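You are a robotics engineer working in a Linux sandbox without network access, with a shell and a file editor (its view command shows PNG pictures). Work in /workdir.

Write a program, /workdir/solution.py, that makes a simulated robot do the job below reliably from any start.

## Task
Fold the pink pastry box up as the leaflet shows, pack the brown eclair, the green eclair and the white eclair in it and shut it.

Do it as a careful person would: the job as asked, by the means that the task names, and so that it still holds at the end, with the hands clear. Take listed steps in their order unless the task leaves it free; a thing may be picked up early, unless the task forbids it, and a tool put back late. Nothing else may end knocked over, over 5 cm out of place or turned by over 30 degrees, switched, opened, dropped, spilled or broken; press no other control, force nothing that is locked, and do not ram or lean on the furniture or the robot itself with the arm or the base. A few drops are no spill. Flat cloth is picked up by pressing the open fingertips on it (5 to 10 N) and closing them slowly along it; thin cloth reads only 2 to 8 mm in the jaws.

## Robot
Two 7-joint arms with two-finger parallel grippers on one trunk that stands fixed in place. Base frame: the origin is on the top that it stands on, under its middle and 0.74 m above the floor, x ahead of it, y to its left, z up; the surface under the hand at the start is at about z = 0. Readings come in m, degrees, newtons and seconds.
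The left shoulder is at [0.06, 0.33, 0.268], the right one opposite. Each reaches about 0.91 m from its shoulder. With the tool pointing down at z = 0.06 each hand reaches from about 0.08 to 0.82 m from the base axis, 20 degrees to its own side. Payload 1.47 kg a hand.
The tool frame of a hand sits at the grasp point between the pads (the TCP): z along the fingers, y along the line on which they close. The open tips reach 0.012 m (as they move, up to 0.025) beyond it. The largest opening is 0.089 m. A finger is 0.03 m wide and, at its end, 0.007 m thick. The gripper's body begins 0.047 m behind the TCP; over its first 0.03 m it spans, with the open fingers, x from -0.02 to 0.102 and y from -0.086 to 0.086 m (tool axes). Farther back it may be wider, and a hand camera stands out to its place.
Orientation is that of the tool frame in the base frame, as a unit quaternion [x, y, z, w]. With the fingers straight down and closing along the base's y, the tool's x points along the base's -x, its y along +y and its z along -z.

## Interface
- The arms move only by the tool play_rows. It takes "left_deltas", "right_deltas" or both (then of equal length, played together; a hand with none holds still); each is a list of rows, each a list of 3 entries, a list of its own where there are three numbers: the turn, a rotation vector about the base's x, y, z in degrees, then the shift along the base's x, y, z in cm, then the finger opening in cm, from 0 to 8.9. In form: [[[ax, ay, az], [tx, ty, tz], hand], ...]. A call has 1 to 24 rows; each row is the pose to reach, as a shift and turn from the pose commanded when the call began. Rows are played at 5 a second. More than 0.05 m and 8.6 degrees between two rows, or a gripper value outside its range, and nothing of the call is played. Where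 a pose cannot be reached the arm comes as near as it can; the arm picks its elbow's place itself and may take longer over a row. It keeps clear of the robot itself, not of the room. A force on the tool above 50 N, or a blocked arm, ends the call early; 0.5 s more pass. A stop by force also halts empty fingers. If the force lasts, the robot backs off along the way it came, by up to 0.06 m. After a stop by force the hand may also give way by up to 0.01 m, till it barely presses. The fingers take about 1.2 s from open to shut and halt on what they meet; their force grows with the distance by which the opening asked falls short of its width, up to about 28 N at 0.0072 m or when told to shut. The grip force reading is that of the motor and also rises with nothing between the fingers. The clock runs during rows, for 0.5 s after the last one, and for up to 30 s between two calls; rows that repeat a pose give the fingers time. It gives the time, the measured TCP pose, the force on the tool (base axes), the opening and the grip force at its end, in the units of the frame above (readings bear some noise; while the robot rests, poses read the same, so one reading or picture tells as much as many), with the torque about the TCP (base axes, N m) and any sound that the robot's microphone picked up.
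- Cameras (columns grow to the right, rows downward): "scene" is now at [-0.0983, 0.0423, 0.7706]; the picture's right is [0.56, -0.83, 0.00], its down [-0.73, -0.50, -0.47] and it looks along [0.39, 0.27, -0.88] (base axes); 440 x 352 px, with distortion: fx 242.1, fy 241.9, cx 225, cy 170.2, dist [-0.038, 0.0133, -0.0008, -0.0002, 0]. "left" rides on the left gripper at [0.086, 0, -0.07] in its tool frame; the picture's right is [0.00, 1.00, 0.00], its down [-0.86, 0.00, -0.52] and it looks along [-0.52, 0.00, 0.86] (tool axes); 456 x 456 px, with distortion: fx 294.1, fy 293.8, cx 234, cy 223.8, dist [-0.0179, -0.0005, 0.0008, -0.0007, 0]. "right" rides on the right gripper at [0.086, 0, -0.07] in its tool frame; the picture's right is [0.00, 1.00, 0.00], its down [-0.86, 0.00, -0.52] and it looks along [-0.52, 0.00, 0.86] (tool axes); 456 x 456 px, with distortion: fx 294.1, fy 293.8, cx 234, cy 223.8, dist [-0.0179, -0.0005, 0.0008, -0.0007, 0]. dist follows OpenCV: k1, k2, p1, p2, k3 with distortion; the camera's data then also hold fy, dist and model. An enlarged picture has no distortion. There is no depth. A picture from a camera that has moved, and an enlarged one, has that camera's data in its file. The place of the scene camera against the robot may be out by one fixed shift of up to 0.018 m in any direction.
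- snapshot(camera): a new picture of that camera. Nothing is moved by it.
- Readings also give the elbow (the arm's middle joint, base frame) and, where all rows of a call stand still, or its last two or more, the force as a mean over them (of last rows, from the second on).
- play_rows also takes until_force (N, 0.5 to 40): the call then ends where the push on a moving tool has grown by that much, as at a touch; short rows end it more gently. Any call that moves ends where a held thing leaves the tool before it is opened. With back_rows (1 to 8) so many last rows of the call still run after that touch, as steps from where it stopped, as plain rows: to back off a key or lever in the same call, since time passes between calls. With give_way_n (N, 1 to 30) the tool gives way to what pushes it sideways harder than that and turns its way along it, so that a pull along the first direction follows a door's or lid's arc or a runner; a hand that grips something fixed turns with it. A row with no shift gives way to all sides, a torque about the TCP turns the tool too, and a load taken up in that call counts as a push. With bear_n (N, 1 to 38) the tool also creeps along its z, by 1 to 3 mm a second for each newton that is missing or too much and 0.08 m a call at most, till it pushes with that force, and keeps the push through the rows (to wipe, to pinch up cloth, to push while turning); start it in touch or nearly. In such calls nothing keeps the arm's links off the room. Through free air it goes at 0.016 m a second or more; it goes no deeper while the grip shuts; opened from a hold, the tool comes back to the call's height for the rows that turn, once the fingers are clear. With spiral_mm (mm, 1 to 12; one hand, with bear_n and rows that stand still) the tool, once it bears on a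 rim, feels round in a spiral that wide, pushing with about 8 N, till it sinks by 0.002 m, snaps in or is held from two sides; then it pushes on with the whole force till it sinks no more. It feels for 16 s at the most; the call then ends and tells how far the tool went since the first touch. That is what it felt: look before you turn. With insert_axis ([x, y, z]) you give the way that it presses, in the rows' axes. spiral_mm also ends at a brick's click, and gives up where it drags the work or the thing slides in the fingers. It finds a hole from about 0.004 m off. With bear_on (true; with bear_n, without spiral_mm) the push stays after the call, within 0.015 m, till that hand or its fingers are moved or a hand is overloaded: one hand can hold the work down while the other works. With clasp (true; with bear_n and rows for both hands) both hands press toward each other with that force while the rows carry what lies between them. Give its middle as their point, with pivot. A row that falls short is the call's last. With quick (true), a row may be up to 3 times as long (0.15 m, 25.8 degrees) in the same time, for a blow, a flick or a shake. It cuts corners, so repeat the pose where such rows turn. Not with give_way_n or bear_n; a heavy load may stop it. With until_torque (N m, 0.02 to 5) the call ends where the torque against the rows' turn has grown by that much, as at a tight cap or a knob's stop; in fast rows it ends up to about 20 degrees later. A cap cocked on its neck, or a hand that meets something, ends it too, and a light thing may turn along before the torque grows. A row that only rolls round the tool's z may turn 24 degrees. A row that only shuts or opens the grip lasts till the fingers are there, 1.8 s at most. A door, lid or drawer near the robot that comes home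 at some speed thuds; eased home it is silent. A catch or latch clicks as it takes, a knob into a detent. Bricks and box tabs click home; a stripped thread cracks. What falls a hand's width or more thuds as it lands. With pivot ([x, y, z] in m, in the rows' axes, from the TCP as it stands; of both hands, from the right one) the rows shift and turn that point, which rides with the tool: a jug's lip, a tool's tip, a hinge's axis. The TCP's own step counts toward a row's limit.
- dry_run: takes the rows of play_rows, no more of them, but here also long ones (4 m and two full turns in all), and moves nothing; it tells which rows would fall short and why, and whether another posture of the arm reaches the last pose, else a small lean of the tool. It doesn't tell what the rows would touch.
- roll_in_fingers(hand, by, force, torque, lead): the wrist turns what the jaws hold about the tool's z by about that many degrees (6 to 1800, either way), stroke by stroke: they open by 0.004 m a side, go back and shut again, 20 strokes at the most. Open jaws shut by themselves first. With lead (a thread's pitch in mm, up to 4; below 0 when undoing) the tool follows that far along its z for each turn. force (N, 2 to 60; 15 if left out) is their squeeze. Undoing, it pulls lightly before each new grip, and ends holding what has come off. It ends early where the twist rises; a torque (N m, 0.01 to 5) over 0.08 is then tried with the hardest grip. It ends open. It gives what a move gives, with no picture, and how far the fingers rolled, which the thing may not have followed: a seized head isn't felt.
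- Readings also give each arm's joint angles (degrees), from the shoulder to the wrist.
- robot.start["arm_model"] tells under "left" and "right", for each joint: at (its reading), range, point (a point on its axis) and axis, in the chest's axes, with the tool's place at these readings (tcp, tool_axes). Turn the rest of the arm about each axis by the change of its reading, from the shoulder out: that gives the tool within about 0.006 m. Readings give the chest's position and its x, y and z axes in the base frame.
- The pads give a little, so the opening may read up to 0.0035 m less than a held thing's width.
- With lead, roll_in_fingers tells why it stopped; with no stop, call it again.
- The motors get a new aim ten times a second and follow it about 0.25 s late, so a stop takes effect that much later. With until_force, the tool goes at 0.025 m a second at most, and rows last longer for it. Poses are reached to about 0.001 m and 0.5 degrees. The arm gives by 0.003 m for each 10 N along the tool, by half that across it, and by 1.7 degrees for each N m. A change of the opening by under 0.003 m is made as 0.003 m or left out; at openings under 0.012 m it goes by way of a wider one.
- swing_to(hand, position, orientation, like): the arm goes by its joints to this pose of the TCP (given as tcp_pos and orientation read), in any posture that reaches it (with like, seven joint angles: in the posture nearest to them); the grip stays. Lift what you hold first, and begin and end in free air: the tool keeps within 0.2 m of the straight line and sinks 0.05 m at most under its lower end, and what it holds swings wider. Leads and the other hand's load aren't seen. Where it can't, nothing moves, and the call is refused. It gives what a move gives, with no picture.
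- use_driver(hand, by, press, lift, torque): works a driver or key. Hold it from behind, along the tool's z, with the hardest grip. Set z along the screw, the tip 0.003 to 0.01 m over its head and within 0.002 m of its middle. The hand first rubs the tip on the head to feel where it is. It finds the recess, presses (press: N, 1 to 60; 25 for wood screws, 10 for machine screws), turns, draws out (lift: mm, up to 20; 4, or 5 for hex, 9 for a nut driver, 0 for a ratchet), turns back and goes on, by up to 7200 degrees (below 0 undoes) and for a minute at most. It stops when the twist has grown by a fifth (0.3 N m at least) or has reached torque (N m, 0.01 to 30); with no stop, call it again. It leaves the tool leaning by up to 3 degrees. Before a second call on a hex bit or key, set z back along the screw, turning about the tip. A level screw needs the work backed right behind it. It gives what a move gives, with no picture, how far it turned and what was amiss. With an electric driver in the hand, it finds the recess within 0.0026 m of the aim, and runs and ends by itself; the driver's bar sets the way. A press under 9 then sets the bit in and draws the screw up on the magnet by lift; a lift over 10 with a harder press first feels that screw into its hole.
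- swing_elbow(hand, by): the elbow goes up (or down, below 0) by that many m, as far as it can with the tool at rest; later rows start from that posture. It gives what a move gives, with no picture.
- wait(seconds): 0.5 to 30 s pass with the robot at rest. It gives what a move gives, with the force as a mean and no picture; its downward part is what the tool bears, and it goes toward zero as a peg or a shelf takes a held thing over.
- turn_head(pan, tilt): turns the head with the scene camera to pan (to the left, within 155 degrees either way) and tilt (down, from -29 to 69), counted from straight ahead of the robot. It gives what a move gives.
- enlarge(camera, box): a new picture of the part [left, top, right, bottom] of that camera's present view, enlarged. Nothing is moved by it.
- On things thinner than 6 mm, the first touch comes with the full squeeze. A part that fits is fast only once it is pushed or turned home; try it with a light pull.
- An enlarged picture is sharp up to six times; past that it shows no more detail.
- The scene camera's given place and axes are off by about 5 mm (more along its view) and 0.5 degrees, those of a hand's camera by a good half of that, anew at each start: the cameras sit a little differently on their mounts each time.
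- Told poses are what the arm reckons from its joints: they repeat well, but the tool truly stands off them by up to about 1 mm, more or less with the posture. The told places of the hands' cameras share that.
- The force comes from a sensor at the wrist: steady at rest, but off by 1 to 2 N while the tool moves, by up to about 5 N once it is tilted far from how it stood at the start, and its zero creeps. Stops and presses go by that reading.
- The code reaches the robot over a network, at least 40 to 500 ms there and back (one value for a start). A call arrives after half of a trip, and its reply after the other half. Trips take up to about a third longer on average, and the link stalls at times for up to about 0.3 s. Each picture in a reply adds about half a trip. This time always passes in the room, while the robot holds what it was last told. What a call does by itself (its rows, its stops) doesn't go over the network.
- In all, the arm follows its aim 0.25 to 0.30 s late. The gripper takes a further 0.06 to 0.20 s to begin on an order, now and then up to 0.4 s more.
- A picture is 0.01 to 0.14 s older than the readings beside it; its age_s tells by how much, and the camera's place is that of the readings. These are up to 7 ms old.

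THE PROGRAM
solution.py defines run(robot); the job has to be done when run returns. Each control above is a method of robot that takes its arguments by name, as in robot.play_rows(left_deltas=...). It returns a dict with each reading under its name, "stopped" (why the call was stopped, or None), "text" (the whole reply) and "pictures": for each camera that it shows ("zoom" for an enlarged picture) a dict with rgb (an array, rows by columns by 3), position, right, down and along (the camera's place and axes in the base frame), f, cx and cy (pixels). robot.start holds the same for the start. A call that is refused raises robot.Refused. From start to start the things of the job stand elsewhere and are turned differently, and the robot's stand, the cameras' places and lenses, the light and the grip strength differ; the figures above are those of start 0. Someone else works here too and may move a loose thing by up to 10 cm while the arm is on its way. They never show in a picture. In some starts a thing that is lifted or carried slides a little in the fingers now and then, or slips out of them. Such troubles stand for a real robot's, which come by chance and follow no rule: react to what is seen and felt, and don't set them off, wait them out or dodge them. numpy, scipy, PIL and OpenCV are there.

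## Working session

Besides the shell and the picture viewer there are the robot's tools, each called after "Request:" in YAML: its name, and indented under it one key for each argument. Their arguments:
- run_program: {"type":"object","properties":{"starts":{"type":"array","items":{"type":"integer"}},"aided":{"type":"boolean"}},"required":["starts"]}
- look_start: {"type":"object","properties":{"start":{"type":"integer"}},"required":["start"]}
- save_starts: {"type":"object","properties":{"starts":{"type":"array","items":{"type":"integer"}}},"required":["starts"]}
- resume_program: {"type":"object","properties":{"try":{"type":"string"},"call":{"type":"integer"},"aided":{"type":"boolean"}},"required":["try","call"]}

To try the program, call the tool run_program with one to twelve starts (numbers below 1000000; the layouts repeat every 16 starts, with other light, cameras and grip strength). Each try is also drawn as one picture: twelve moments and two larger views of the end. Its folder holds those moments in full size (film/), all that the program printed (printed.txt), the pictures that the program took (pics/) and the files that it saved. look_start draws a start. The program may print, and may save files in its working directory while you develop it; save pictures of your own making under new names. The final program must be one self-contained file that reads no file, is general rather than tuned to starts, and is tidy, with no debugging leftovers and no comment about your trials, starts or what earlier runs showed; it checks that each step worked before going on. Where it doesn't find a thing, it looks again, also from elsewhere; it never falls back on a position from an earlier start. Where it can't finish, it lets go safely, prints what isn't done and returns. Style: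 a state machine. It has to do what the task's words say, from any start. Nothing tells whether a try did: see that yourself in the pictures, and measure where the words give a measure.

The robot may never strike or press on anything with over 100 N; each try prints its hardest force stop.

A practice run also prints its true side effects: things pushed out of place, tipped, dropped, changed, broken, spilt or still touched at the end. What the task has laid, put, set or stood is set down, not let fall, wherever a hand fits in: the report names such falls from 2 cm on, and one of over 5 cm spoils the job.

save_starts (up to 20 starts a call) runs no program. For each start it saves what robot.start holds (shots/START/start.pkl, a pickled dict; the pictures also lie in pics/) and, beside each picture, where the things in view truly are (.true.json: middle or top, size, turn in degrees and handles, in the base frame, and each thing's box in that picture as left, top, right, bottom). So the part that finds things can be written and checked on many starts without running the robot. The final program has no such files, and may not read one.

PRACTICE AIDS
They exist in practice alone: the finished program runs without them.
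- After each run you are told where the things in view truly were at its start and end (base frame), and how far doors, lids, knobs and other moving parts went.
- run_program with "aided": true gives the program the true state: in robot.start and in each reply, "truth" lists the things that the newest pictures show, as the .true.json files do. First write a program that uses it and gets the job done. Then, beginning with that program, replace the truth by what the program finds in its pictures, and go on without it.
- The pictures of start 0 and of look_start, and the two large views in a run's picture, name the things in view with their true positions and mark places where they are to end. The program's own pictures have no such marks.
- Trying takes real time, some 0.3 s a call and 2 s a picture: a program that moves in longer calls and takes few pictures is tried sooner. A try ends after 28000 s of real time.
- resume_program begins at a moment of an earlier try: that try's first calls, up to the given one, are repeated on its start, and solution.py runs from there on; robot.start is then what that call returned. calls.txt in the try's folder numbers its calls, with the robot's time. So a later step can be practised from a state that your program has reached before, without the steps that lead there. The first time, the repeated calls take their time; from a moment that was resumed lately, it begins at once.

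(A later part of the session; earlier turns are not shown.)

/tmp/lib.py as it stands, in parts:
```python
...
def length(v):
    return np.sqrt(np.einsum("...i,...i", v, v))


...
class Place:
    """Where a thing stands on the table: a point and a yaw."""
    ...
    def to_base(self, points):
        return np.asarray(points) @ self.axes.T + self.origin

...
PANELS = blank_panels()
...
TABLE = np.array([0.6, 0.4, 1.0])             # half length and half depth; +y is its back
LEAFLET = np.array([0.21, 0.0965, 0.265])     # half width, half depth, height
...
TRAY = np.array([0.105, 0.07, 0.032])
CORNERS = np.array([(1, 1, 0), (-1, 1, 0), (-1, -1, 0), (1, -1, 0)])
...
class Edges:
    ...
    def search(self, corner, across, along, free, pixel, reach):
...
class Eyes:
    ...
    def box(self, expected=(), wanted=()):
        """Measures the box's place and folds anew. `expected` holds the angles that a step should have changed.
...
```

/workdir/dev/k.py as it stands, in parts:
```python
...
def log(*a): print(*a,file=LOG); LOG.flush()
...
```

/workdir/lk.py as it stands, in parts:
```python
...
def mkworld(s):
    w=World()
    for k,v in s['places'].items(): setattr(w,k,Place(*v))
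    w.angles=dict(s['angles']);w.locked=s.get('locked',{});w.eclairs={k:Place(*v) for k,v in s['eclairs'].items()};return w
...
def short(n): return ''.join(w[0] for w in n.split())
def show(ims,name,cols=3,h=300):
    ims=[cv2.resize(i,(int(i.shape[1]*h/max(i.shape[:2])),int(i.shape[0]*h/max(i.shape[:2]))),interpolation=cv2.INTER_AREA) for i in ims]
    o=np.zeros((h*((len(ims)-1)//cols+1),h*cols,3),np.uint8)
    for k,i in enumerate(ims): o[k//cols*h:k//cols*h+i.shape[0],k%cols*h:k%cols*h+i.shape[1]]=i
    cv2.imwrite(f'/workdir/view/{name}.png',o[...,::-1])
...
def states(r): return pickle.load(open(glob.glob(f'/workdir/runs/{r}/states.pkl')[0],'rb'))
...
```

Request:
run_program:
  starts: [2,5,6,7,8,10,11,12]
  aided: true

```text
start 2: the program ran to its end; ended at 1121 s after 635 calls; force stops 0; side effects: none; picture: runs/067_start2/film.png
truly, at the start (base frame, m): pink pastry box middle [0.163, 0.171, 0.002], turned 147.0 degrees; eclair middle [0.442, 0.492, 0.017], turned 150.0 degrees; pink pastry box inside top [0.162, 0.17, 0.003], turned 147.0 degrees; eclair middle [0.383, 0.522, 0.017], turned 153.0 degrees; eclair middle [0.325, 0.552, 0.017], turned 156.0 degrees; leaflet middle [0.321, 0.001, 0.133], turned -127.0 degrees; eclair tray middle [0.383, 0.522, 0.005], turned 153.0 degrees; pink pastry box left front ear middle [0.3, 0.196, 0.002], turned to -0.0 degrees (shut 90.0, open 0.0); pink pastry box left side middle [0.249, 0.116, 0.002], turned to -0.0 degrees (shut 90.0, open 0.0); pink pastry box left back ear middle [0.198, 0.037, 0.002], turned to 0.0 degrees (shut 90.0, open 0.0); pink pastry box inner wall middle [0.244, 0.299, 0.002], turned to 0.0 degrees (shut 90.0, open 0.0); pink pastry box wall top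 middle [0.229, 0.275, 0.002], turned to -0.0 degrees (shut 90.0, open 0.0)
truly, at the end (base frame, m): pink pastry box middle [0.237, 0.252, 0.002], turned 179.0 degrees; eclair middle [0.188, 0.249, 0.016], turned 180.0 degrees; pink pastry box inside top [0.237, 0.251, 0.003], turned 179.0 degrees; eclair middle [0.288, 0.249, 0.016], turned 178.0 degrees; eclair middle [0.325, 0.552, 0.017], turned 156.0 degrees; eclair tray middle [0.383, 0.522, 0.005], turned 153.0 degrees; pink pastry box wall top middle [0.238, 0.318, 0.053], turned to 81.0 degrees (shut 90.0, open 0.0); pink pastry box front wall middle [0.238, 0.322, 0.027], turned to 89.5 degrees (shut 90.0, open 0.0); pink pastry box inner wall middle [0.238, 0.315, 0.028], turned to 98.0 degrees (shut 90.0, open 0.0); leaflet middle [0.551, 0.348, 0.133], turned -127.0 degrees; pink pastry box left side middle [0.315, 0.251, 0.027], turned to 88.6 degrees (shut 90.0, open 0.0); pink pastry box right side middle [0.16, 0.254, 0.027], turned to 88.6 degrees (shut 90.0, open 0.0); pink pastry box left back ear middle [0.285, 0.183, 0.028], turned to 83.9 degrees (shut 90.0, open 0.0); pink pastry box right back ear middle [0.188, 0.184, 0.028], turned to 83.9 degrees (shut 90.0, open 0.0); pink pastry box back wall middle [0.236, 0.163, 0.017], turned to 35.7 degrees (shut 90.0, open 0.0); pink pastry box left lid wing middle [0.31, 0.1, 0.088], turned to 82.8 degrees (shut 90.0, open 0.0)
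truly, parts that move: pink pastry box left front ear turns from 90 (shut) to 0 (open) degrees: -0 at the start, -3.1 to 118.2 on the way, 89.9 at the end; pink pastry box left side turns from 90 (shut) to 0 (open) degrees: -0 at the start, -0 to 136.3 on the way, 88.6 at the end; pink pastry box left back ear turns from 90 (shut) to 0 (open) degrees: 0 at the start, -3.1 to 86.1 on the way, 83.9 at the end; pink pastry box inner wall turns from 90 (shut) to 0 (open) degrees: 0 at the start, 0 to 135.1 on the way, 98 at the end; pink pastry box wall top turns from 90 (shut) to 0 (open) degrees: -0 at the start, -0.2 to 85.8 on the way, 81 at the end; pink pastry box front wall turns from 90 (shut) to 0 (open) degrees: -0 at the start, -0 to 98.4 on the way, 89.5 at the end; pink pastry box right front ear turns from 90 (shut) to 0 (open) degrees: -0 at the start, -4.6 to 117.7 on the way, 89.9 at the end; pink pastry box right side turns from 90 (shut) to 0 (open) degrees: -0 at the start, -0 to 137.1 on the way, 88.6 at the end
Not done: packing the white eclair, folding the lid, putting the leaflet back

start 5: the program ran to its end; ended at 1031 s after 486 calls; force stops 0; side effects: none; picture: runs/067_start5/film.png
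truly, at the start (base frame, m): pink pastry box middle [0.147, -0.176, 0.002], turned 0.0 degrees; eclair middle [0.056, -0.6, 0.017], turned 48.0 degrees; pink pastry box inside top [0.147, -0.174, 0.003], turned 0.0 degrees; eclair middle [0.098, -0.549, 0.017], turned 51.0 degrees; eclair middle [0.139, -0.498, 0.017], turned 54.0 degrees; eclair tray middle [0.098, -0.549, 0.005], turned 51.0 degrees; pink pastry box right back ear middle [0.248, -0.081, 0.002], turned to 0.0 degrees (shut 90.0, open 0.0); pink pastry box right lid wing middle [0.237, 0.012, 0.002], turned to 0.0 degrees (shut 90.0, open 0.0); pink pastry box right side middle [0.249, -0.175, 0.002], turned to -0.0 degrees (shut 90.0, open 0.0)
truly, at the end (base frame, m): pink pastry box middle [0.054, 0.185, 0.002], turned 93.0 degrees; eclair middle [0.056, -0.6, 0.017], turned 48.0 degrees; eclair middle [0.098, -0.549, 0.017], turned 51.0 degrees; pink pastry box right lid wing middle [-0.137, 0.248, 0.021], turned to 83.4 degrees (shut 90.0, open 0.0); pink pastry box left back ear middle [-0.011, 0.133, 0.027], turned to 85.3 degrees (shut 90.0, open 0.0); pink pastry box lid middle [-0.13, 0.174, 0.002], turned to 0.1 degrees (shut 90.0, open 0.0); pink pastry box back wall middle [-0.04, 0.18, 0.002], turned to -0.1 degrees (shut 90.0, open 0.0); pink pastry box left lid wing middle [-0.127, 0.083, 0.002], turned to 0.4 degrees (shut 90.0, open 0.0); pink pastry box right back ear middle [-0.017, 0.23, 0.028], turned to 84.4 degrees (shut 90.0, open 0.0); pink pastry box lid flap middle [-0.208, 0.17, 0.017], turned to 46.9 degrees (shut 90.0, open 0.0); pink pastry box left side middle [0.059, 0.108, 0.027], turned to 89.2 degrees (shut 90.0, open 0.0); pink pastry box right side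 middle [0.05, 0.262, 0.027], turned to 88.9 degrees (shut 90.0, open 0.0); pink pastry box wall top middle [0.12, 0.189, 0.053], turned to 82.6 degrees (shut 90.0, open 0.0); pink pastry box inner wall middle [0.117, 0.189, 0.028], turned to 96.5 degrees (shut 90.0, open 0.0); leaflet middle [-0.201, -0.199, 0.133], turned 99.0 degrees
truly, parts that move: pink pastry box right back ear turns from 90 (shut) to 0 (open) degrees: 0 at the start, -2 to 84.6 on the way, 84.4 at the end; pink pastry box right lid wing turns from 90 (shut) to 0 (open) degrees: 0 at the start, 0 to 162.1 on the way, 83.4 at the end; pink pastry box right side turns from 90 (shut) to 0 (open) degrees: -0 at the start, -0 to 135.6 on the way, 88.9 at the end; pink pastry box right front ear turns from 90 (shut) to 0 (open) degrees: -0 at the start, -2 to 123.6 on the way, 89.6 at the end; pink pastry box inner wall turns from 90 (shut) to 0 (open) degrees: 0 at the start, 0 to 124.3 on the way, 96.5 at the end; pink pastry box wall top turns from 90 (shut) to 0 (open) degrees: -0 at the start, -0.8 to 84.1 on the way, 82.6 at the end; pink pastry box front wall turns from 90 (shut) to 0 (open) degrees: -0 at the start, -0.1 to 100.8 on the way, 89.5 at the end; pink pastry box left front ear turns from 90 (shut) to 0 (open) degrees: -0 at the start, -5.2 to 123.5 on the way, 89.6 at the end
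Not done: folding the left lid wing, folding the back wall, folding the back wall, packing the brown eclair, packing the green eclair, making room for the last eclair, packing the white eclair, folding the lid

start 6: the program ran to its end; ended at 1068 s after 613 calls; force stops 0; side effects: none; picture: runs/067_start6/film.png
truly, at the start (base frame, m): pink pastry box middle [0.221, 0.262, 0.002], turned 137.0 degrees; eclair middle [0.453, 0.391, 0.017], turned 106.0 degrees; pink pastry box inside top [0.22, 0.261, 0.003], turned 137.0 degrees; eclair middle [0.432, 0.453, 0.017], turned 109.0 degrees; eclair middle [0.411, 0.516, 0.017], turned 112.0 degrees; leaflet middle [0.324, 0.03, 0.133], turned -140.0 degrees; eclair tray middle [0.432, 0.453, 0.005], turned 109.0 degrees; pink pastry box left back ear middle [0.231, 0.124, 0.002], turned to 0.0 degrees (shut 90.0, open 0.0); pink pastry box left side middle [0.296, 0.192, 0.002], turned to -0.0 degrees (shut 90.0, open 0.0); pink pastry box inner wall middle [0.326, 0.373, 0.002], turned to 0.0 degrees (shut 90.0, open 0.0); pink pastry box wall top middle [0.306, 0.352, 0.002], turned to -0.0 degrees (shut 90.0, open 0.0); pink pastry box right front ear middle [0.212, 0.401, 0.002], turned to -0.0 degrees (shut 90.0, open 0.0); pink pastry box left front ear middle [0.361, 0.261, 0.002], turned to -0.0 degrees (shut 90.0, open 0.0); pink pastry box left lid wing middle [0.159, 0.063, 0.002], turned to 0.0 degrees (shut 90.0, open 0.0); pink pastry box front wall middle [0.286, 0.331, 0.002], turned to -0.0 degrees (shut 90.0, open 0.0); pink pastry box back wall middle [0.156, 0.193, 0.002], turned to -0.0 degrees (shut 90.0, open 0.0)
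truly, at the end (base frame, m): pink pastry box middle [0.302, 0.282, 0.002], turned -169.0 degrees; pink pastry box lid middle [0.303, 0.275, 0.052], turned to 92.9 degrees (shut 90.0, open 0.0); pink pastry box back wall middle [0.315, 0.213, 0.027], turned to 87.5 degrees (shut 90.0, open 0.0); pink pastry box left back ear middle [0.362, 0.226, 0.027], turned to 89.6 degrees (shut 90.0, open 0.0); pink pastry box right back ear middle [0.267, 0.209, 0.027], turned to 89.7 degrees (shut 90.0, open 0.0); pink pastry box wall top middle [0.29, 0.347, 0.053], turned to 80.8 degrees (shut 90.0, open 0.0); pink pastry box left lid wing middle [0.374, 0.291, 0.033], turned to 87.9 degrees (shut 90.0, open 0.0); pink pastry box right lid wing middle [0.231, 0.265, 0.033], turned to 87.9 degrees (shut 90.0, open 0.0); pink pastry box front wall middle [0.289, 0.35, 0.027], turned to 89.5 degrees (shut 90.0, open 0.0); pink pastry box left side middle [0.377, 0.296, 0.027], turned to 89.3 degrees (shut 90.0, open 0.0); pink pastry box inner wall middle [0.29, 0.343, 0.028], turned to 98.3 degrees (shut 90.0, open 0.0); pink pastry box right side middle [0.226, 0.268, 0.027], turned to 89.3 degrees (shut 90.0, open 0.0); pink pastry box lid flap middle [0.291, 0.339, 0.031], turned to 86.8 degrees (shut 90.0, open 0.0); pink pastry box left front ear middle [0.336, 0.356, 0.027], turned to 89.6 degrees (shut 90.0, open 0.0); eclair tray middle [0.432, 0.453, 0.005], turned 109.0 degrees; leaflet middle [0.675, 0.256, 0.133], turned -139.0 degrees
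truly, parts that move: pink pastry box left back ear turns from 90 (shut) to 0 (open) degrees: 0 at the start, -3.2 to 90 on the way, 89.6 at the end; pink pastry box left side turns from 90 (shut) to 0 (open) degrees: -0 at the start, -0 to 136.4 on the way, 89.3 at the end; pink pastry box inner wall turns from 90 (shut) to 0 (open) degrees: 0 at the start, 0 to 130.6 on the way, 98.3 at the end; pink pastry box wall top turns from 90 (shut) to 0 (open) degrees: -0 at the start, -0.2 to 84.3 on the way, 80.8 at the end; pink pastry box right front ear turns from 90 (shut) to 0 (open) degrees: -0 at the start, -6.9 to 121.3 on the way, 89.6 at the end; pink pastry box left front ear turns from 90 (shut) to 0 (open) degrees: -0 at the start, -3.2 to 121.9 on the way, 89.6 at the end; pink pastry box left lid wing turns from 90 (shut) to 0 (open) degrees: 0 at the start, 0 to 162.4 on the way, 87.9 at the end; pink pastry box front wall turns from 90 (shut) to 0 (open) degrees: -0 at the start, -0 to 100 on the way, 89.5 at the end
Not done: putting the leaflet back

start 7: the program ran to its end; ended at 1839 s after 781 calls; force stops 0; side effects: none; picture: runs/067_start7/film.png
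truly, at the start (base frame, m): pink pastry box middle [0.076, 0.149, 0.002], turned 16.0 degrees; eclair middle [0.058, -0.185, 0.017], turned 12.0 degrees; pink pastry box inside top [0.076, 0.151, 0.003], turned 16.0 degrees; eclair middle [0.121, -0.168, 0.017], turned 15.0 degrees; eclair middle [0.185, -0.151, 0.017], turned 18.0 degrees; pink pastry box right front ear middle [0.201, 0.086, 0.002], turned to -0.0 degrees (shut 90.0, open 0.0); pink pastry box right side middle [0.175, 0.177, 0.002], turned to -0.0 degrees (shut 90.0, open 0.0); eclair tray middle [0.121, -0.168, 0.005], turned 15.0 degrees; door lever middle [0.361, -0.586, 0.281], turned to -0.0 degrees (shut 0.0, open 40.0); pink pastry box right back ear middle [0.148, 0.268, 0.002], turned to 0.0 degrees (shut 90.0, open 0.0); pink pastry box inner wall middle [0.119, 0.003, 0.002], turned to 0.0 degrees (shut 90.0, open 0.0); pink pastry box front wall middle [0.103, 0.058, 0.002], turned to -0.0 degrees (shut 90.0, open 0.0); pink pastry box wall top middle [0.111, 0.03, 0.002], turned to -0.0 degrees (shut 90.0, open 0.0)
truly, at the end (base frame, m): pink pastry box middle [0.19, 0.136, 0.002], turned -104.0 degrees; door lever middle [0.361, -0.586, 0.281], turned to -0.0 degrees (shut 0.0, open 40.0)
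truly, parts that move: pink pastry box right front ear turns from 90 (shut) to 0 (open) degrees: -0 at the start, -2.4 to 120.4 on the way, 89.6 at the end; pink pastry box right side turns from 90 (shut) to 0 (open) degrees: -0 at the start, -0 to 135.7 on the way, 89.5 at the end; door lever turns from 0 (shut) to 40 (open) degrees: -0 at the start, -0 to -0 on the way, -0 at the end; pink pastry box right back ear turns from 90 (shut) to 0 (open) degrees: 0 at the start, -37.6 to 90 on the way, 89.6 at the end; pink pastry box inner wall turns from 90 (shut) to 0 (open) degrees: 0 at the start, 0 to 134.6 on the way, 96.9 at the end; pink pastry box front wall turns from 90 (shut) to 0 (open) degrees: -0 at the start, -0.4 to 99.6 on the way, 89.5 at the end; pink pastry box wall top turns from 90 (shut) to 0 (open) degrees: -0 at the start, -0.5 to 84.9 on the way, 82.2 at the end; pink pastry box left side turns from 90 (shut) to 0 (open) degrees: -0 at the start, -0 to 137.1 on the way, 89.5 at the end
The box is folded, packed and shut.

start 8: the program ran to its end; ended at 1740 s after 866 calls; force stops 0; side effects: none; picture: runs/067_start8/film.png
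truly, at the start (base frame, m): pink pastry box middle [0.098, 0.137, 0.002], turned 126.0 degrees; eclair middle [0.378, 0.317, 0.017], turned 152.0 degrees; pink pastry box inside top [0.097, 0.136, 0.003], turned 126.0 degrees; eclair middle [0.318, 0.345, 0.017], turned 155.0 degrees; eclair tray middle [0.318, 0.345, 0.005], turned 155.0 degrees; leaflet middle [0.303, -0.037, 0.133], turned -134.0 degrees; pink pastry box inner wall middle [0.221, 0.226, 0.002], turned to 0.0 degrees (shut 90.0, open 0.0); pink pastry box left front ear middle [0.235, 0.11, 0.002], turned to -0.0 degrees (shut 90.0, open 0.0); pink pastry box wall top middle [0.198, 0.21, 0.002], turned to -0.0 degrees (shut 90.0, open 0.0); pink pastry box right front ear middle [0.115, 0.275, 0.002], turned to -0.0 degrees (shut 90.0, open 0.0); pink pastry box front wall middle [0.175, 0.193, 0.002], turned to -0.0 degrees (shut 90.0, open 0.0)
truly, at the end (base frame, m): pink pastry box middle [-0.138, -0.175, 0.002], turned 114.0 degrees; eclair middle [-0.159, -0.129, 0.016], turned 114.0 degrees; pink pastry box inside top [-0.139, -0.176, 0.003], turned 114.0 degrees; eclair middle [-0.119, -0.221, 0.016], turned 115.0 degrees; eclair middle [0.259, 0.373, 0.017], turned 158.0 degrees; pink pastry box wall top middle [-0.077, -0.148, 0.053], turned to 78.2 degrees (shut 90.0, open 0.0); pink pastry box inner wall middle [-0.081, -0.149, 0.029], turned to 100.8 degrees (shut 90.0, open 0.0); pink pastry box front wall middle [-0.074, -0.146, 0.027], turned to 89.6 degrees (shut 90.0, open 0.0); pink pastry box right side middle [-0.169, -0.105, 0.027], turned to 89.2 degrees (shut 90.0, open 0.0); pink pastry box left side middle [-0.106, -0.245, 0.027], turned to 88.6 degrees (shut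 90.0, open 0.0); pink pastry box right back ear middle [-0.22, -0.159, 0.027], turned to 84.3 degrees (shut 90.0, open 0.0); pink pastry box left back ear middle [-0.18, -0.248, 0.028], turned to 83.4 degrees (shut 90.0, open 0.0); pink pastry box back wall middle [-0.22, -0.212, 0.016], turned to 33.4 degrees (shut 90.0, open 0.0); pink pastry box lid middle [-0.287, -0.242, 0.067], turned to 2.7 degrees (shut 90.0, open 0.0); pink pastry box right lid wing middle [-0.309, -0.172, 0.085], turned to 85.2 degrees (shut 90.0, open 0.0); pink pastry box left lid wing middle [-0.248, -0.306, 0.085], turned to 84.6 degrees (shut 90.0, open 0.0)
truly, parts that move: pink pastry box inner wall turns from 90 (shut) to 0 (open) degrees: 0 at the start, 0 to 133.7 on the way, 100.8 at the end; pink pastry box left front ear turns from 90 (shut) to 0 (open) degrees: -0 at the start, -4.8 to 124 on the way, 89.6 at the end; pink pastry box wall top turns from 90 (shut) to 0 (open) degrees: -0 at the start, -0.3 to 81.8 on the way, 78.2 at the end; pink pastry box right front ear turns from 90 (shut) to 0 (open) degrees: -0 at the start, -3.9 to 123.9 on the way, 89.6 at the end; pink pastry box front wall turns from 90 (shut) to 0 (open) degrees: -0 at the start, -0 to 100.9 on the way, 89.6 at the end; pink pastry box right side turns from 90 (shut) to 0 (open) degrees: -0 at the start, -0 to 136.7 on the way, 89.2 at the end; pink pastry box left side turns from 90 (shut) to 0 (open) degrees: -0 at the start, -0 to 137.3 on the way, 88.6 at the end; pink pastry box back wall turns from 90 (shut) to 0 (open) degrees: -0 at the start, -1 to 60.5 on the way, 33.4 at the end
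Not done: packing the white eclair, folding the lid

start 10: the program ran to its end; ended at 1195 s after 640 calls; force stops 0; side effects: none; picture: runs/067_start10/film.png
truly, at the start (base frame, m): pink pastry box middle [0.123, 0.168, 0.002], turned -171.0 degrees; eclair middle [0.194, 0.508, 0.017], turned 173.0 degrees; pink pastry box inside top [0.124, 0.166, 0.003], turned -171.0 degrees; eclair middle [0.128, 0.513, 0.017], turned 176.0 degrees; eclair middle [0.062, 0.518, 0.017], turned 179.0 degrees; door lever middle [-0.161, 0.886, 0.281], turned to -0.0 degrees (shut 0.0, open 40.0); leaflet middle [0.427, 0.29, 0.133], turned -69.0 degrees; pink pastry box left back ear middle [0.239, 0.09, 0.002], turned to 0.0 degrees (shut 90.0, open 0.0); pink pastry box left lid wing middle [0.242, -0.004, 0.002], turned to 0.0 degrees (shut 90.0, open 0.0); pink pastry box left side middle [0.224, 0.183, 0.002], turned to -0.0 degrees (shut 90.0, open 0.0); pink pastry box back wall middle [0.138, 0.074, 0.002], turned to -0.0 degrees (shut 90.0, open 0.0); eclair tray middle [0.128, 0.513, 0.005], turned 176.0 degrees; pink pastry box lid middle [0.151, -0.015, 0.002], turned to 0.0 degrees (shut 90.0, open 0.0); pink pastry box left front ear middle [0.21, 0.277, 0.002], turned to -0.0 degrees (shut 90.0, open 0.0); pink pastry box lid flap middle [0.164, -0.098, 0.002], turned to 0.0 degrees (shut 90.0, open 0.0)
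truly, at the end (base frame, m): pink pastry box middle [0.296, 0.101, 0.002], turned -163.0 degrees; eclair middle [0.346, 0.115, 0.016], turned -163.0 degrees
truly, parts that move: door lever turns from 0 (shut) to 40 (open) degrees: -0 at the start, -0 to -0 on the way, -0 at the end; pink pastry box left back ear turns from 90 (shut) to 0 (open) degrees: 0 at the start, -2 to 90 on the way, 89.5 at the end; pink pastry box left lid wing turns from 90 (shut) to 0 (open) degrees: 0 at the start, 0 to 162.4 on the way, 87.9 at the end; pink pastry box left side turns from 90 (shut) to 0 (open) degrees: -0 at the start, -0 to 135.6 on the way, 89.3 at the end; pink pastry box back wall turns from 90 (shut) to 0 (open) degrees: -0 at the start, -1.2 to 90.5 on the way, 87.5 at the end; pink pastry box lid turns from 90 (shut) to 0 (open) degrees: 0 at the start, -1.6 to 92.8 on the way, 92.8 at the end; pink pastry box left front ear turns from 90 (shut) to 0 (open) degrees: -0 at the start, -2 to 118.5 on the way, 89.6 at the end; pink pastry box lid flap turns from 90 (shut) to 0 (open) degrees: 0 at the start, 0 to 98.5 on the way, 86.8 at the end
The box is folded, packed and shut.

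start 11: the program ran to its end; ended at 1206 s after 593 calls; force stops 0; side effects: none; picture: runs/067_start11/film.png
truly, at the start (base frame, m): pink pastry box middle [0.221, 0.239, 0.002], turned 145.0 degrees; eclair middle [0.329, 0.484, 0.017], turned -14.0 degrees; pink pastry box inside top [0.22, 0.237, 0.003], turned 145.0 degrees; eclair middle [0.394, 0.472, 0.017], turned -11.0 degrees; eclair middle [0.459, 0.46, 0.017], turned -8.0 degrees; leaflet middle [0.346, 0.014, 0.133], turned -127.0 degrees; eclair tray middle [0.394, 0.472, 0.005], turned -11.0 degrees; pink pastry box inner wall middle [0.308, 0.364, 0.002], turned to 0.0 degrees (shut 90.0, open 0.0); pink pastry box left side middle [0.305, 0.181, 0.002], turned to -0.0 degrees (shut 90.0, open 0.0); pink pastry box wall top middle [0.291, 0.34, 0.002], turned to -0.0 degrees (shut 90.0, open 0.0); pink pastry box left back ear middle [0.251, 0.103, 0.002], turned to 0.0 degrees (shut 90.0, open 0.0); pink pastry box front wall middle [0.275, 0.317, 0.002], turned to -0.0 degrees (shut 90.0, open 0.0); pink pastry box left front ear middle [0.359, 0.259, 0.002], turned to -0.0 degrees (shut 90.0, open 0.0); pink pastry box left lid wing middle [0.189, 0.033, 0.002], turned to 0.0 degrees (shut 90.0, open 0.0); pink pastry box back wall middle [0.167, 0.161, 0.002], turned to -0.0 degrees (shut 90.0, open 0.0); pink pastry box right side middle [0.137, 0.297, 0.002], turned to -0.0 degrees (shut 90.0, open 0.0)
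truly, at the end (base frame, m): pink pastry box middle [0.258, 0.281, 0.002], turned -164.0 degrees
truly, parts that move: pink pastry box inner wall turns from 90 (shut) to 0 (open) degrees: 0 at the start, 0 to 133.3 on the way, 97.5 at the end; pink pastry box left side turns from 90 (shut) to 0 (open) degrees: -0 at the start, -0 to 134.9 on the way, 89.4 at the end; pink pastry box wall top turns from 90 (shut) to 0 (open) degrees: -0 at the start, -0.2 to 83.4 on the way, 81.6 at the end; pink pastry box left back ear turns from 90 (shut) to 0 (open) degrees: 0 at the start, -1.3 to 90 on the way, 89.6 at the end; pink pastry box front wall turns from 90 (shut) to 0 (open) degrees: -0 at the start, -0 to 99.3 on the way, 89.5 at the end; pink pastry box left front ear turns from 90 (shut) to 0 (open) degrees: -0 at the start, -1.3 to 120 on the way, 89.6 at the end; pink pastry box left lid wing turns from 90 (shut) to 0 (open) degrees: 0 at the start, 0 to 162.5 on the way, 87.9 at the end; pink pastry box back wall turns from 90 (shut) to 0 (open) degrees: -0 at the start, -0.9 to 90.5 on the way, 87.6 at the end
The box is folded, packed and shut.

start 12: the program ran to its end; ended at 1384 s after 734 calls; force stops 0; side effects: none; picture: runs/067_start12/film.png
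truly, at the start (base frame, m): pink pastry box middle [0.128, -0.177, 0.002], turned 25.0 degrees; eclair middle [0.082, -0.585, 0.017], turned 114.0 degrees; pink pastry box inside top [0.127, -0.175, 0.003], turned 25.0 degrees; eclair middle [0.051, -0.526, 0.017], turned 117.0 degrees; eclair middle [0.021, -0.468, 0.017], turned 120.0 degrees; eclair tray middle [0.051, -0.526, 0.005], turned 117.0 degrees; pink pastry box right front ear middle [0.26, -0.22, 0.002], turned to -0.0 degrees (shut 90.0, open 0.0); pink pastry box right side middle [0.22, -0.134, 0.002], turned to -0.0 degrees (shut 90.0, open 0.0); pink pastry box right back ear middle [0.18, -0.048, 0.002], turned to 0.0 degrees (shut 90.0, open 0.0); pink pastry box front wall middle [0.167, -0.263, 0.002], turned to -0.0 degrees (shut 90.0, open 0.0); pink pastry box wall top middle [0.179, -0.289, 0.002], turned to -0.0 degrees (shut 90.0, open 0.0); pink pastry box right lid wing middle [0.131, 0.031, 0.002], turned to 0.0 degrees (shut 90.0, open 0.0); pink pastry box inner wall middle [0.191, -0.315, 0.002], turned to 0.0 degrees (shut 90.0, open 0.0)
truly, at the end (base frame, m): pink pastry box middle [0.184, -0.2, 0.002], turned -97.0 degrees; pink pastry box inside top [0.185, -0.2, 0.003], turned -97.0 degrees
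truly, parts that move: pink pastry box right front ear turns from 90 (shut) to 0 (open) degrees: -0 at the start, -3.2 to 117.9 on the way, 89.6 at the end; pink pastry box right side turns from 90 (shut) to 0 (open) degrees: -0 at the start, -0 to 136.4 on the way, 89.4 at the end; pink pastry box right back ear turns from 90 (shut) to 0 (open) degrees: 0 at the start, -3.2 to 90 on the way, 89.5 at the end; pink pastry box front wall turns from 90 (shut) to 0 (open) degrees: -0 at the start, -0.1 to 98.5 on the way, 89.6 at the end; pink pastry box wall top turns from 90 (shut) to 0 (open) degrees: -0 at the start, -0.5 to 81.7 on the way, 77.8 at the end; pink pastry box right lid wing turns from 90 (shut) to 0 (open) degrees: 0 at the start, 0 to 164.5 on the way, 87.9 at the end; pink pastry box inner wall turns from 90 (shut) to 0 (open) degrees: 0 at the start, 0 to 129.7 on the way, 101.2 at the end; pink pastry box left side turns from 90 (shut) to 0 (open) degrees: -0 at the start, -0 to 136.2 on the way, 89.4 at the end
The box is folded, packed and shut.
```

```bash
cd /workdir; cat > lg.py <<'E'
import sys,glob,re,os
n=sys.argv[1] if len(sys.argv)>1 else sorted(os.listdir('runs'))[-1][:3]
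for d in sorted(glob.glob(f'runs/{n}*')):
    B=re.split(r'\n(?=[A-Z])',open(d+'/log.txt').read());o=[]
    for i,b in enumerate(B):
        if re.search(r'TROUBLE|END|Traceback|ERR\(|astray',b) or (i+1<len(B) and 'TROUBLE' in B[i+1]) or re.search(r'ERR(?!iw|lf-|wt)',b) or (' iw ' in b and 'click, click' not in b) or ('FOLD' in b and 'box (' in b) or re.search(r'lf \(.*\) [2-9]\d',b): o.append(b)
    s='|'.join(o);s=re.sub(r'\n +(box)?| t\d+ |FOLD |; the commanded.*?one|\(the readings[a-z ]*(?= \w+:)|the force on the tool passed its limit|:\d{3,4}',' ',s)
    print(d[9:],re.sub(' +',' ',s).strip(),f'shifts {sum(b.startswith("SHIFT") for b in B)}')
E
python3 lg.py
```

```text
start10 CLEAR #27 lf (426 288 -66.2) 2 lf (431 544 -69.0) 22| #186 lfe 1 astray lfe=72 |CARRY #467 ERR(-1 3 0.6)|SHIFT #563 ERR(3 3 -0.4)|RESTORE #609 lf (430 551 -69.2) 22 lf (414 551 -67.2) 8 lf (426 293 -58.8) 7|END real 1990 left 0 shifts 4
start11 #62 ls 2 astray ls=69 | #252 iw 2 astray heard click, click fw=89 wt=86 iw=104 ls=90 lfe=90 rs=90 rfe=84 | #533 l 1 bw=92 l=85 lf=83 ERRl-8|END real 2027 left 0 shifts 3
start12 PICK #629 astray|TROUBLE right hand would fall short: row 16, 17, 18, 19, 20, 21, 22 (row 16: the arm would meet the robot's body; shor pick take_places rehearse |END real 2144 left 0 shifts 8
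start2 #271 iw 3 astray heard click, click fw=89 wt=86 iw=103 ls=90 lfe=90 rs=89 rfe=85 |PICK #552 ecl |TROUBLE the white eclair is not where it was pick |PICK #570 ecl |TROUBLE the white eclair is not where it was pick |PICK #600 ecl |TROUBLE the white eclair is not where it was pick |PICK #623 ecl w|TROUBLE the white eclair has been moved pick |END real 1873 left 2 shifts 3
start5 SHIFT #82 astray| #111 ls 2|TROUBLE no free way for the arms fold take_places travel travel | #115 ls 3 ls=16 |TROUBLE folding the left side has not worked fold |SHIFT #477 |TROUBLE no place on the table serves for the next step shift |SHIFT #480 |TROUBLE no place on the table serves for the next step shift |SHIFT #483 |TROUBLE no place on the table serves for the next step shift |SHIFT #486 |TROUBLE no place on the table serves for the next step shift |END real 1734 left 8 shifts 8
start6 #71 ls 2 astray ls=69 | #130 rs 2 rs=20 |TROUBLE folding the right side has not worked fold |RESTORE #592 lf (685 264 -137.8) 13|TROUBLE the leaflet's way back is blocked restore |RESTORE #598 lf (684 264 -138.0) 12|TROUBLE the leaflet's way back is blocked restore |RESTORE #604 lf (694 262 -139.0) 20|TROUBLE the leaflet's way back is blocked restore |RESTORE #610 lf (687 264 -138.2) 14|TROUBLE the leaflet's way back is blocked restore |END real 1750 left 0 shifts 3
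start7 #49 rs 2 astray astray|TROUBLE an arm came to another posture than planned fold take_places travel travel travel travel travel travel swing | #165 lbe 1 (220 134 18.4) |TROUBLE folding the left back ear has not worked fold | #338 fw 2 rs=68 |TROUBLE folding the front wall has not worked fold |END real 2453 left 0 shifts 9
start8 SHIFT #104 astray astray| #265 lfe 1 astray astray lfe=77 | #446 rlw 3 rlw=22 |TROUBLE folding the right lid wing has not worked fold |SHIFT #519 ERR(1 1 -1.0)| #539 bw 2 astray bw=36 |SHIFT #604 astray astray|TROUBLE an arm came to another posture than planned shift take_places travel travel travel travel travel travel swing |PICK #675 astray ecl wbg|CARRY #785 |TROUBLE stopped in row 2 (left hand): the held thing left the tool carry carry go_along through |SHIFT #857 |TROUBLE no place on the table serves for the next step shift |SHIFT #860 |TROUBLE no place on the table serves for the next step shift |SHIFT #863 |TROUBLE no place on the table serves for the next step shift |SHIFT #866 |TROUBLE no place on the table serves for the next step shift |END real 6012 left 2 shifts 14
```

```bash
cd /workdir; cat >> lk.py <<'E'
def plan_view(w,boxes=(),leaflets=(),size=330):
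    im=np.full((size,size,3),255,np.uint8)
    def px(p): p=np.asarray(p);return np.int32(np.stack([(.75-p[...,1]),(.95-p[...,0])],-1)*size/1.5)
    def poly(p,c): cv2.polylines(im,[px(p)],True,c,1)
    poly(w.table.to_base(CORNERS*TABLE),(0,0,0));poly(w.tray.to_base(CORNERS*TRAY),(0,150,0))
    for l in (w.leaflet,*leaflets): poly(l.to_base(CORNERS*LEAFLET),(0,0,255))
    for c in ((0,0),(.06,.33),(.06,-.33)): cv2.circle(im,px(c).tolist(),int(.06*size/1.5),(90,90,90),-1)
    for i,b in enumerate(boxes):
        poly(b.to_base(PANELS['floor'].outline),(255,120,160));poly(b.to_base([0*Y,.25*Y]),(255,0,0));cv2.putText(im,str(i),px(b.origin).tolist(),0,.4,(0,0,0))
    return im
def route(r):
    o=[];B=[]
    for n,s in states(r):
        w=mkworld(s)
        if n in('fold','pick','shift') and (not B or length(w.box.origin-B[-1].origin)>.02 or abs(w.box.yaw-B[-1].yaw)>8): B.append(w.box);o.append(f"{len(B)-1}:{short([g for g in s['groups'] if g][0][0])[2:]}")
    print(r,*o);return plan_view(w,B,[Place(*states(r)[2][1]['places']['leaflet'])],400)
E
./py <<'E'
show([route(f'067_start{k}') for k in (5,8,6)],'a',3,400)
E
```

```text
067_start5 0:ls 1:ls 2:lfe 3:fw 4:llw
067_start8 0:ls 1:ls 2:ls 3:lbe 4:lfe 5:bw 6:be 7:be 8:ge 9:ge
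067_start6 0:ls 1:rs 2:rlw 3:l
```

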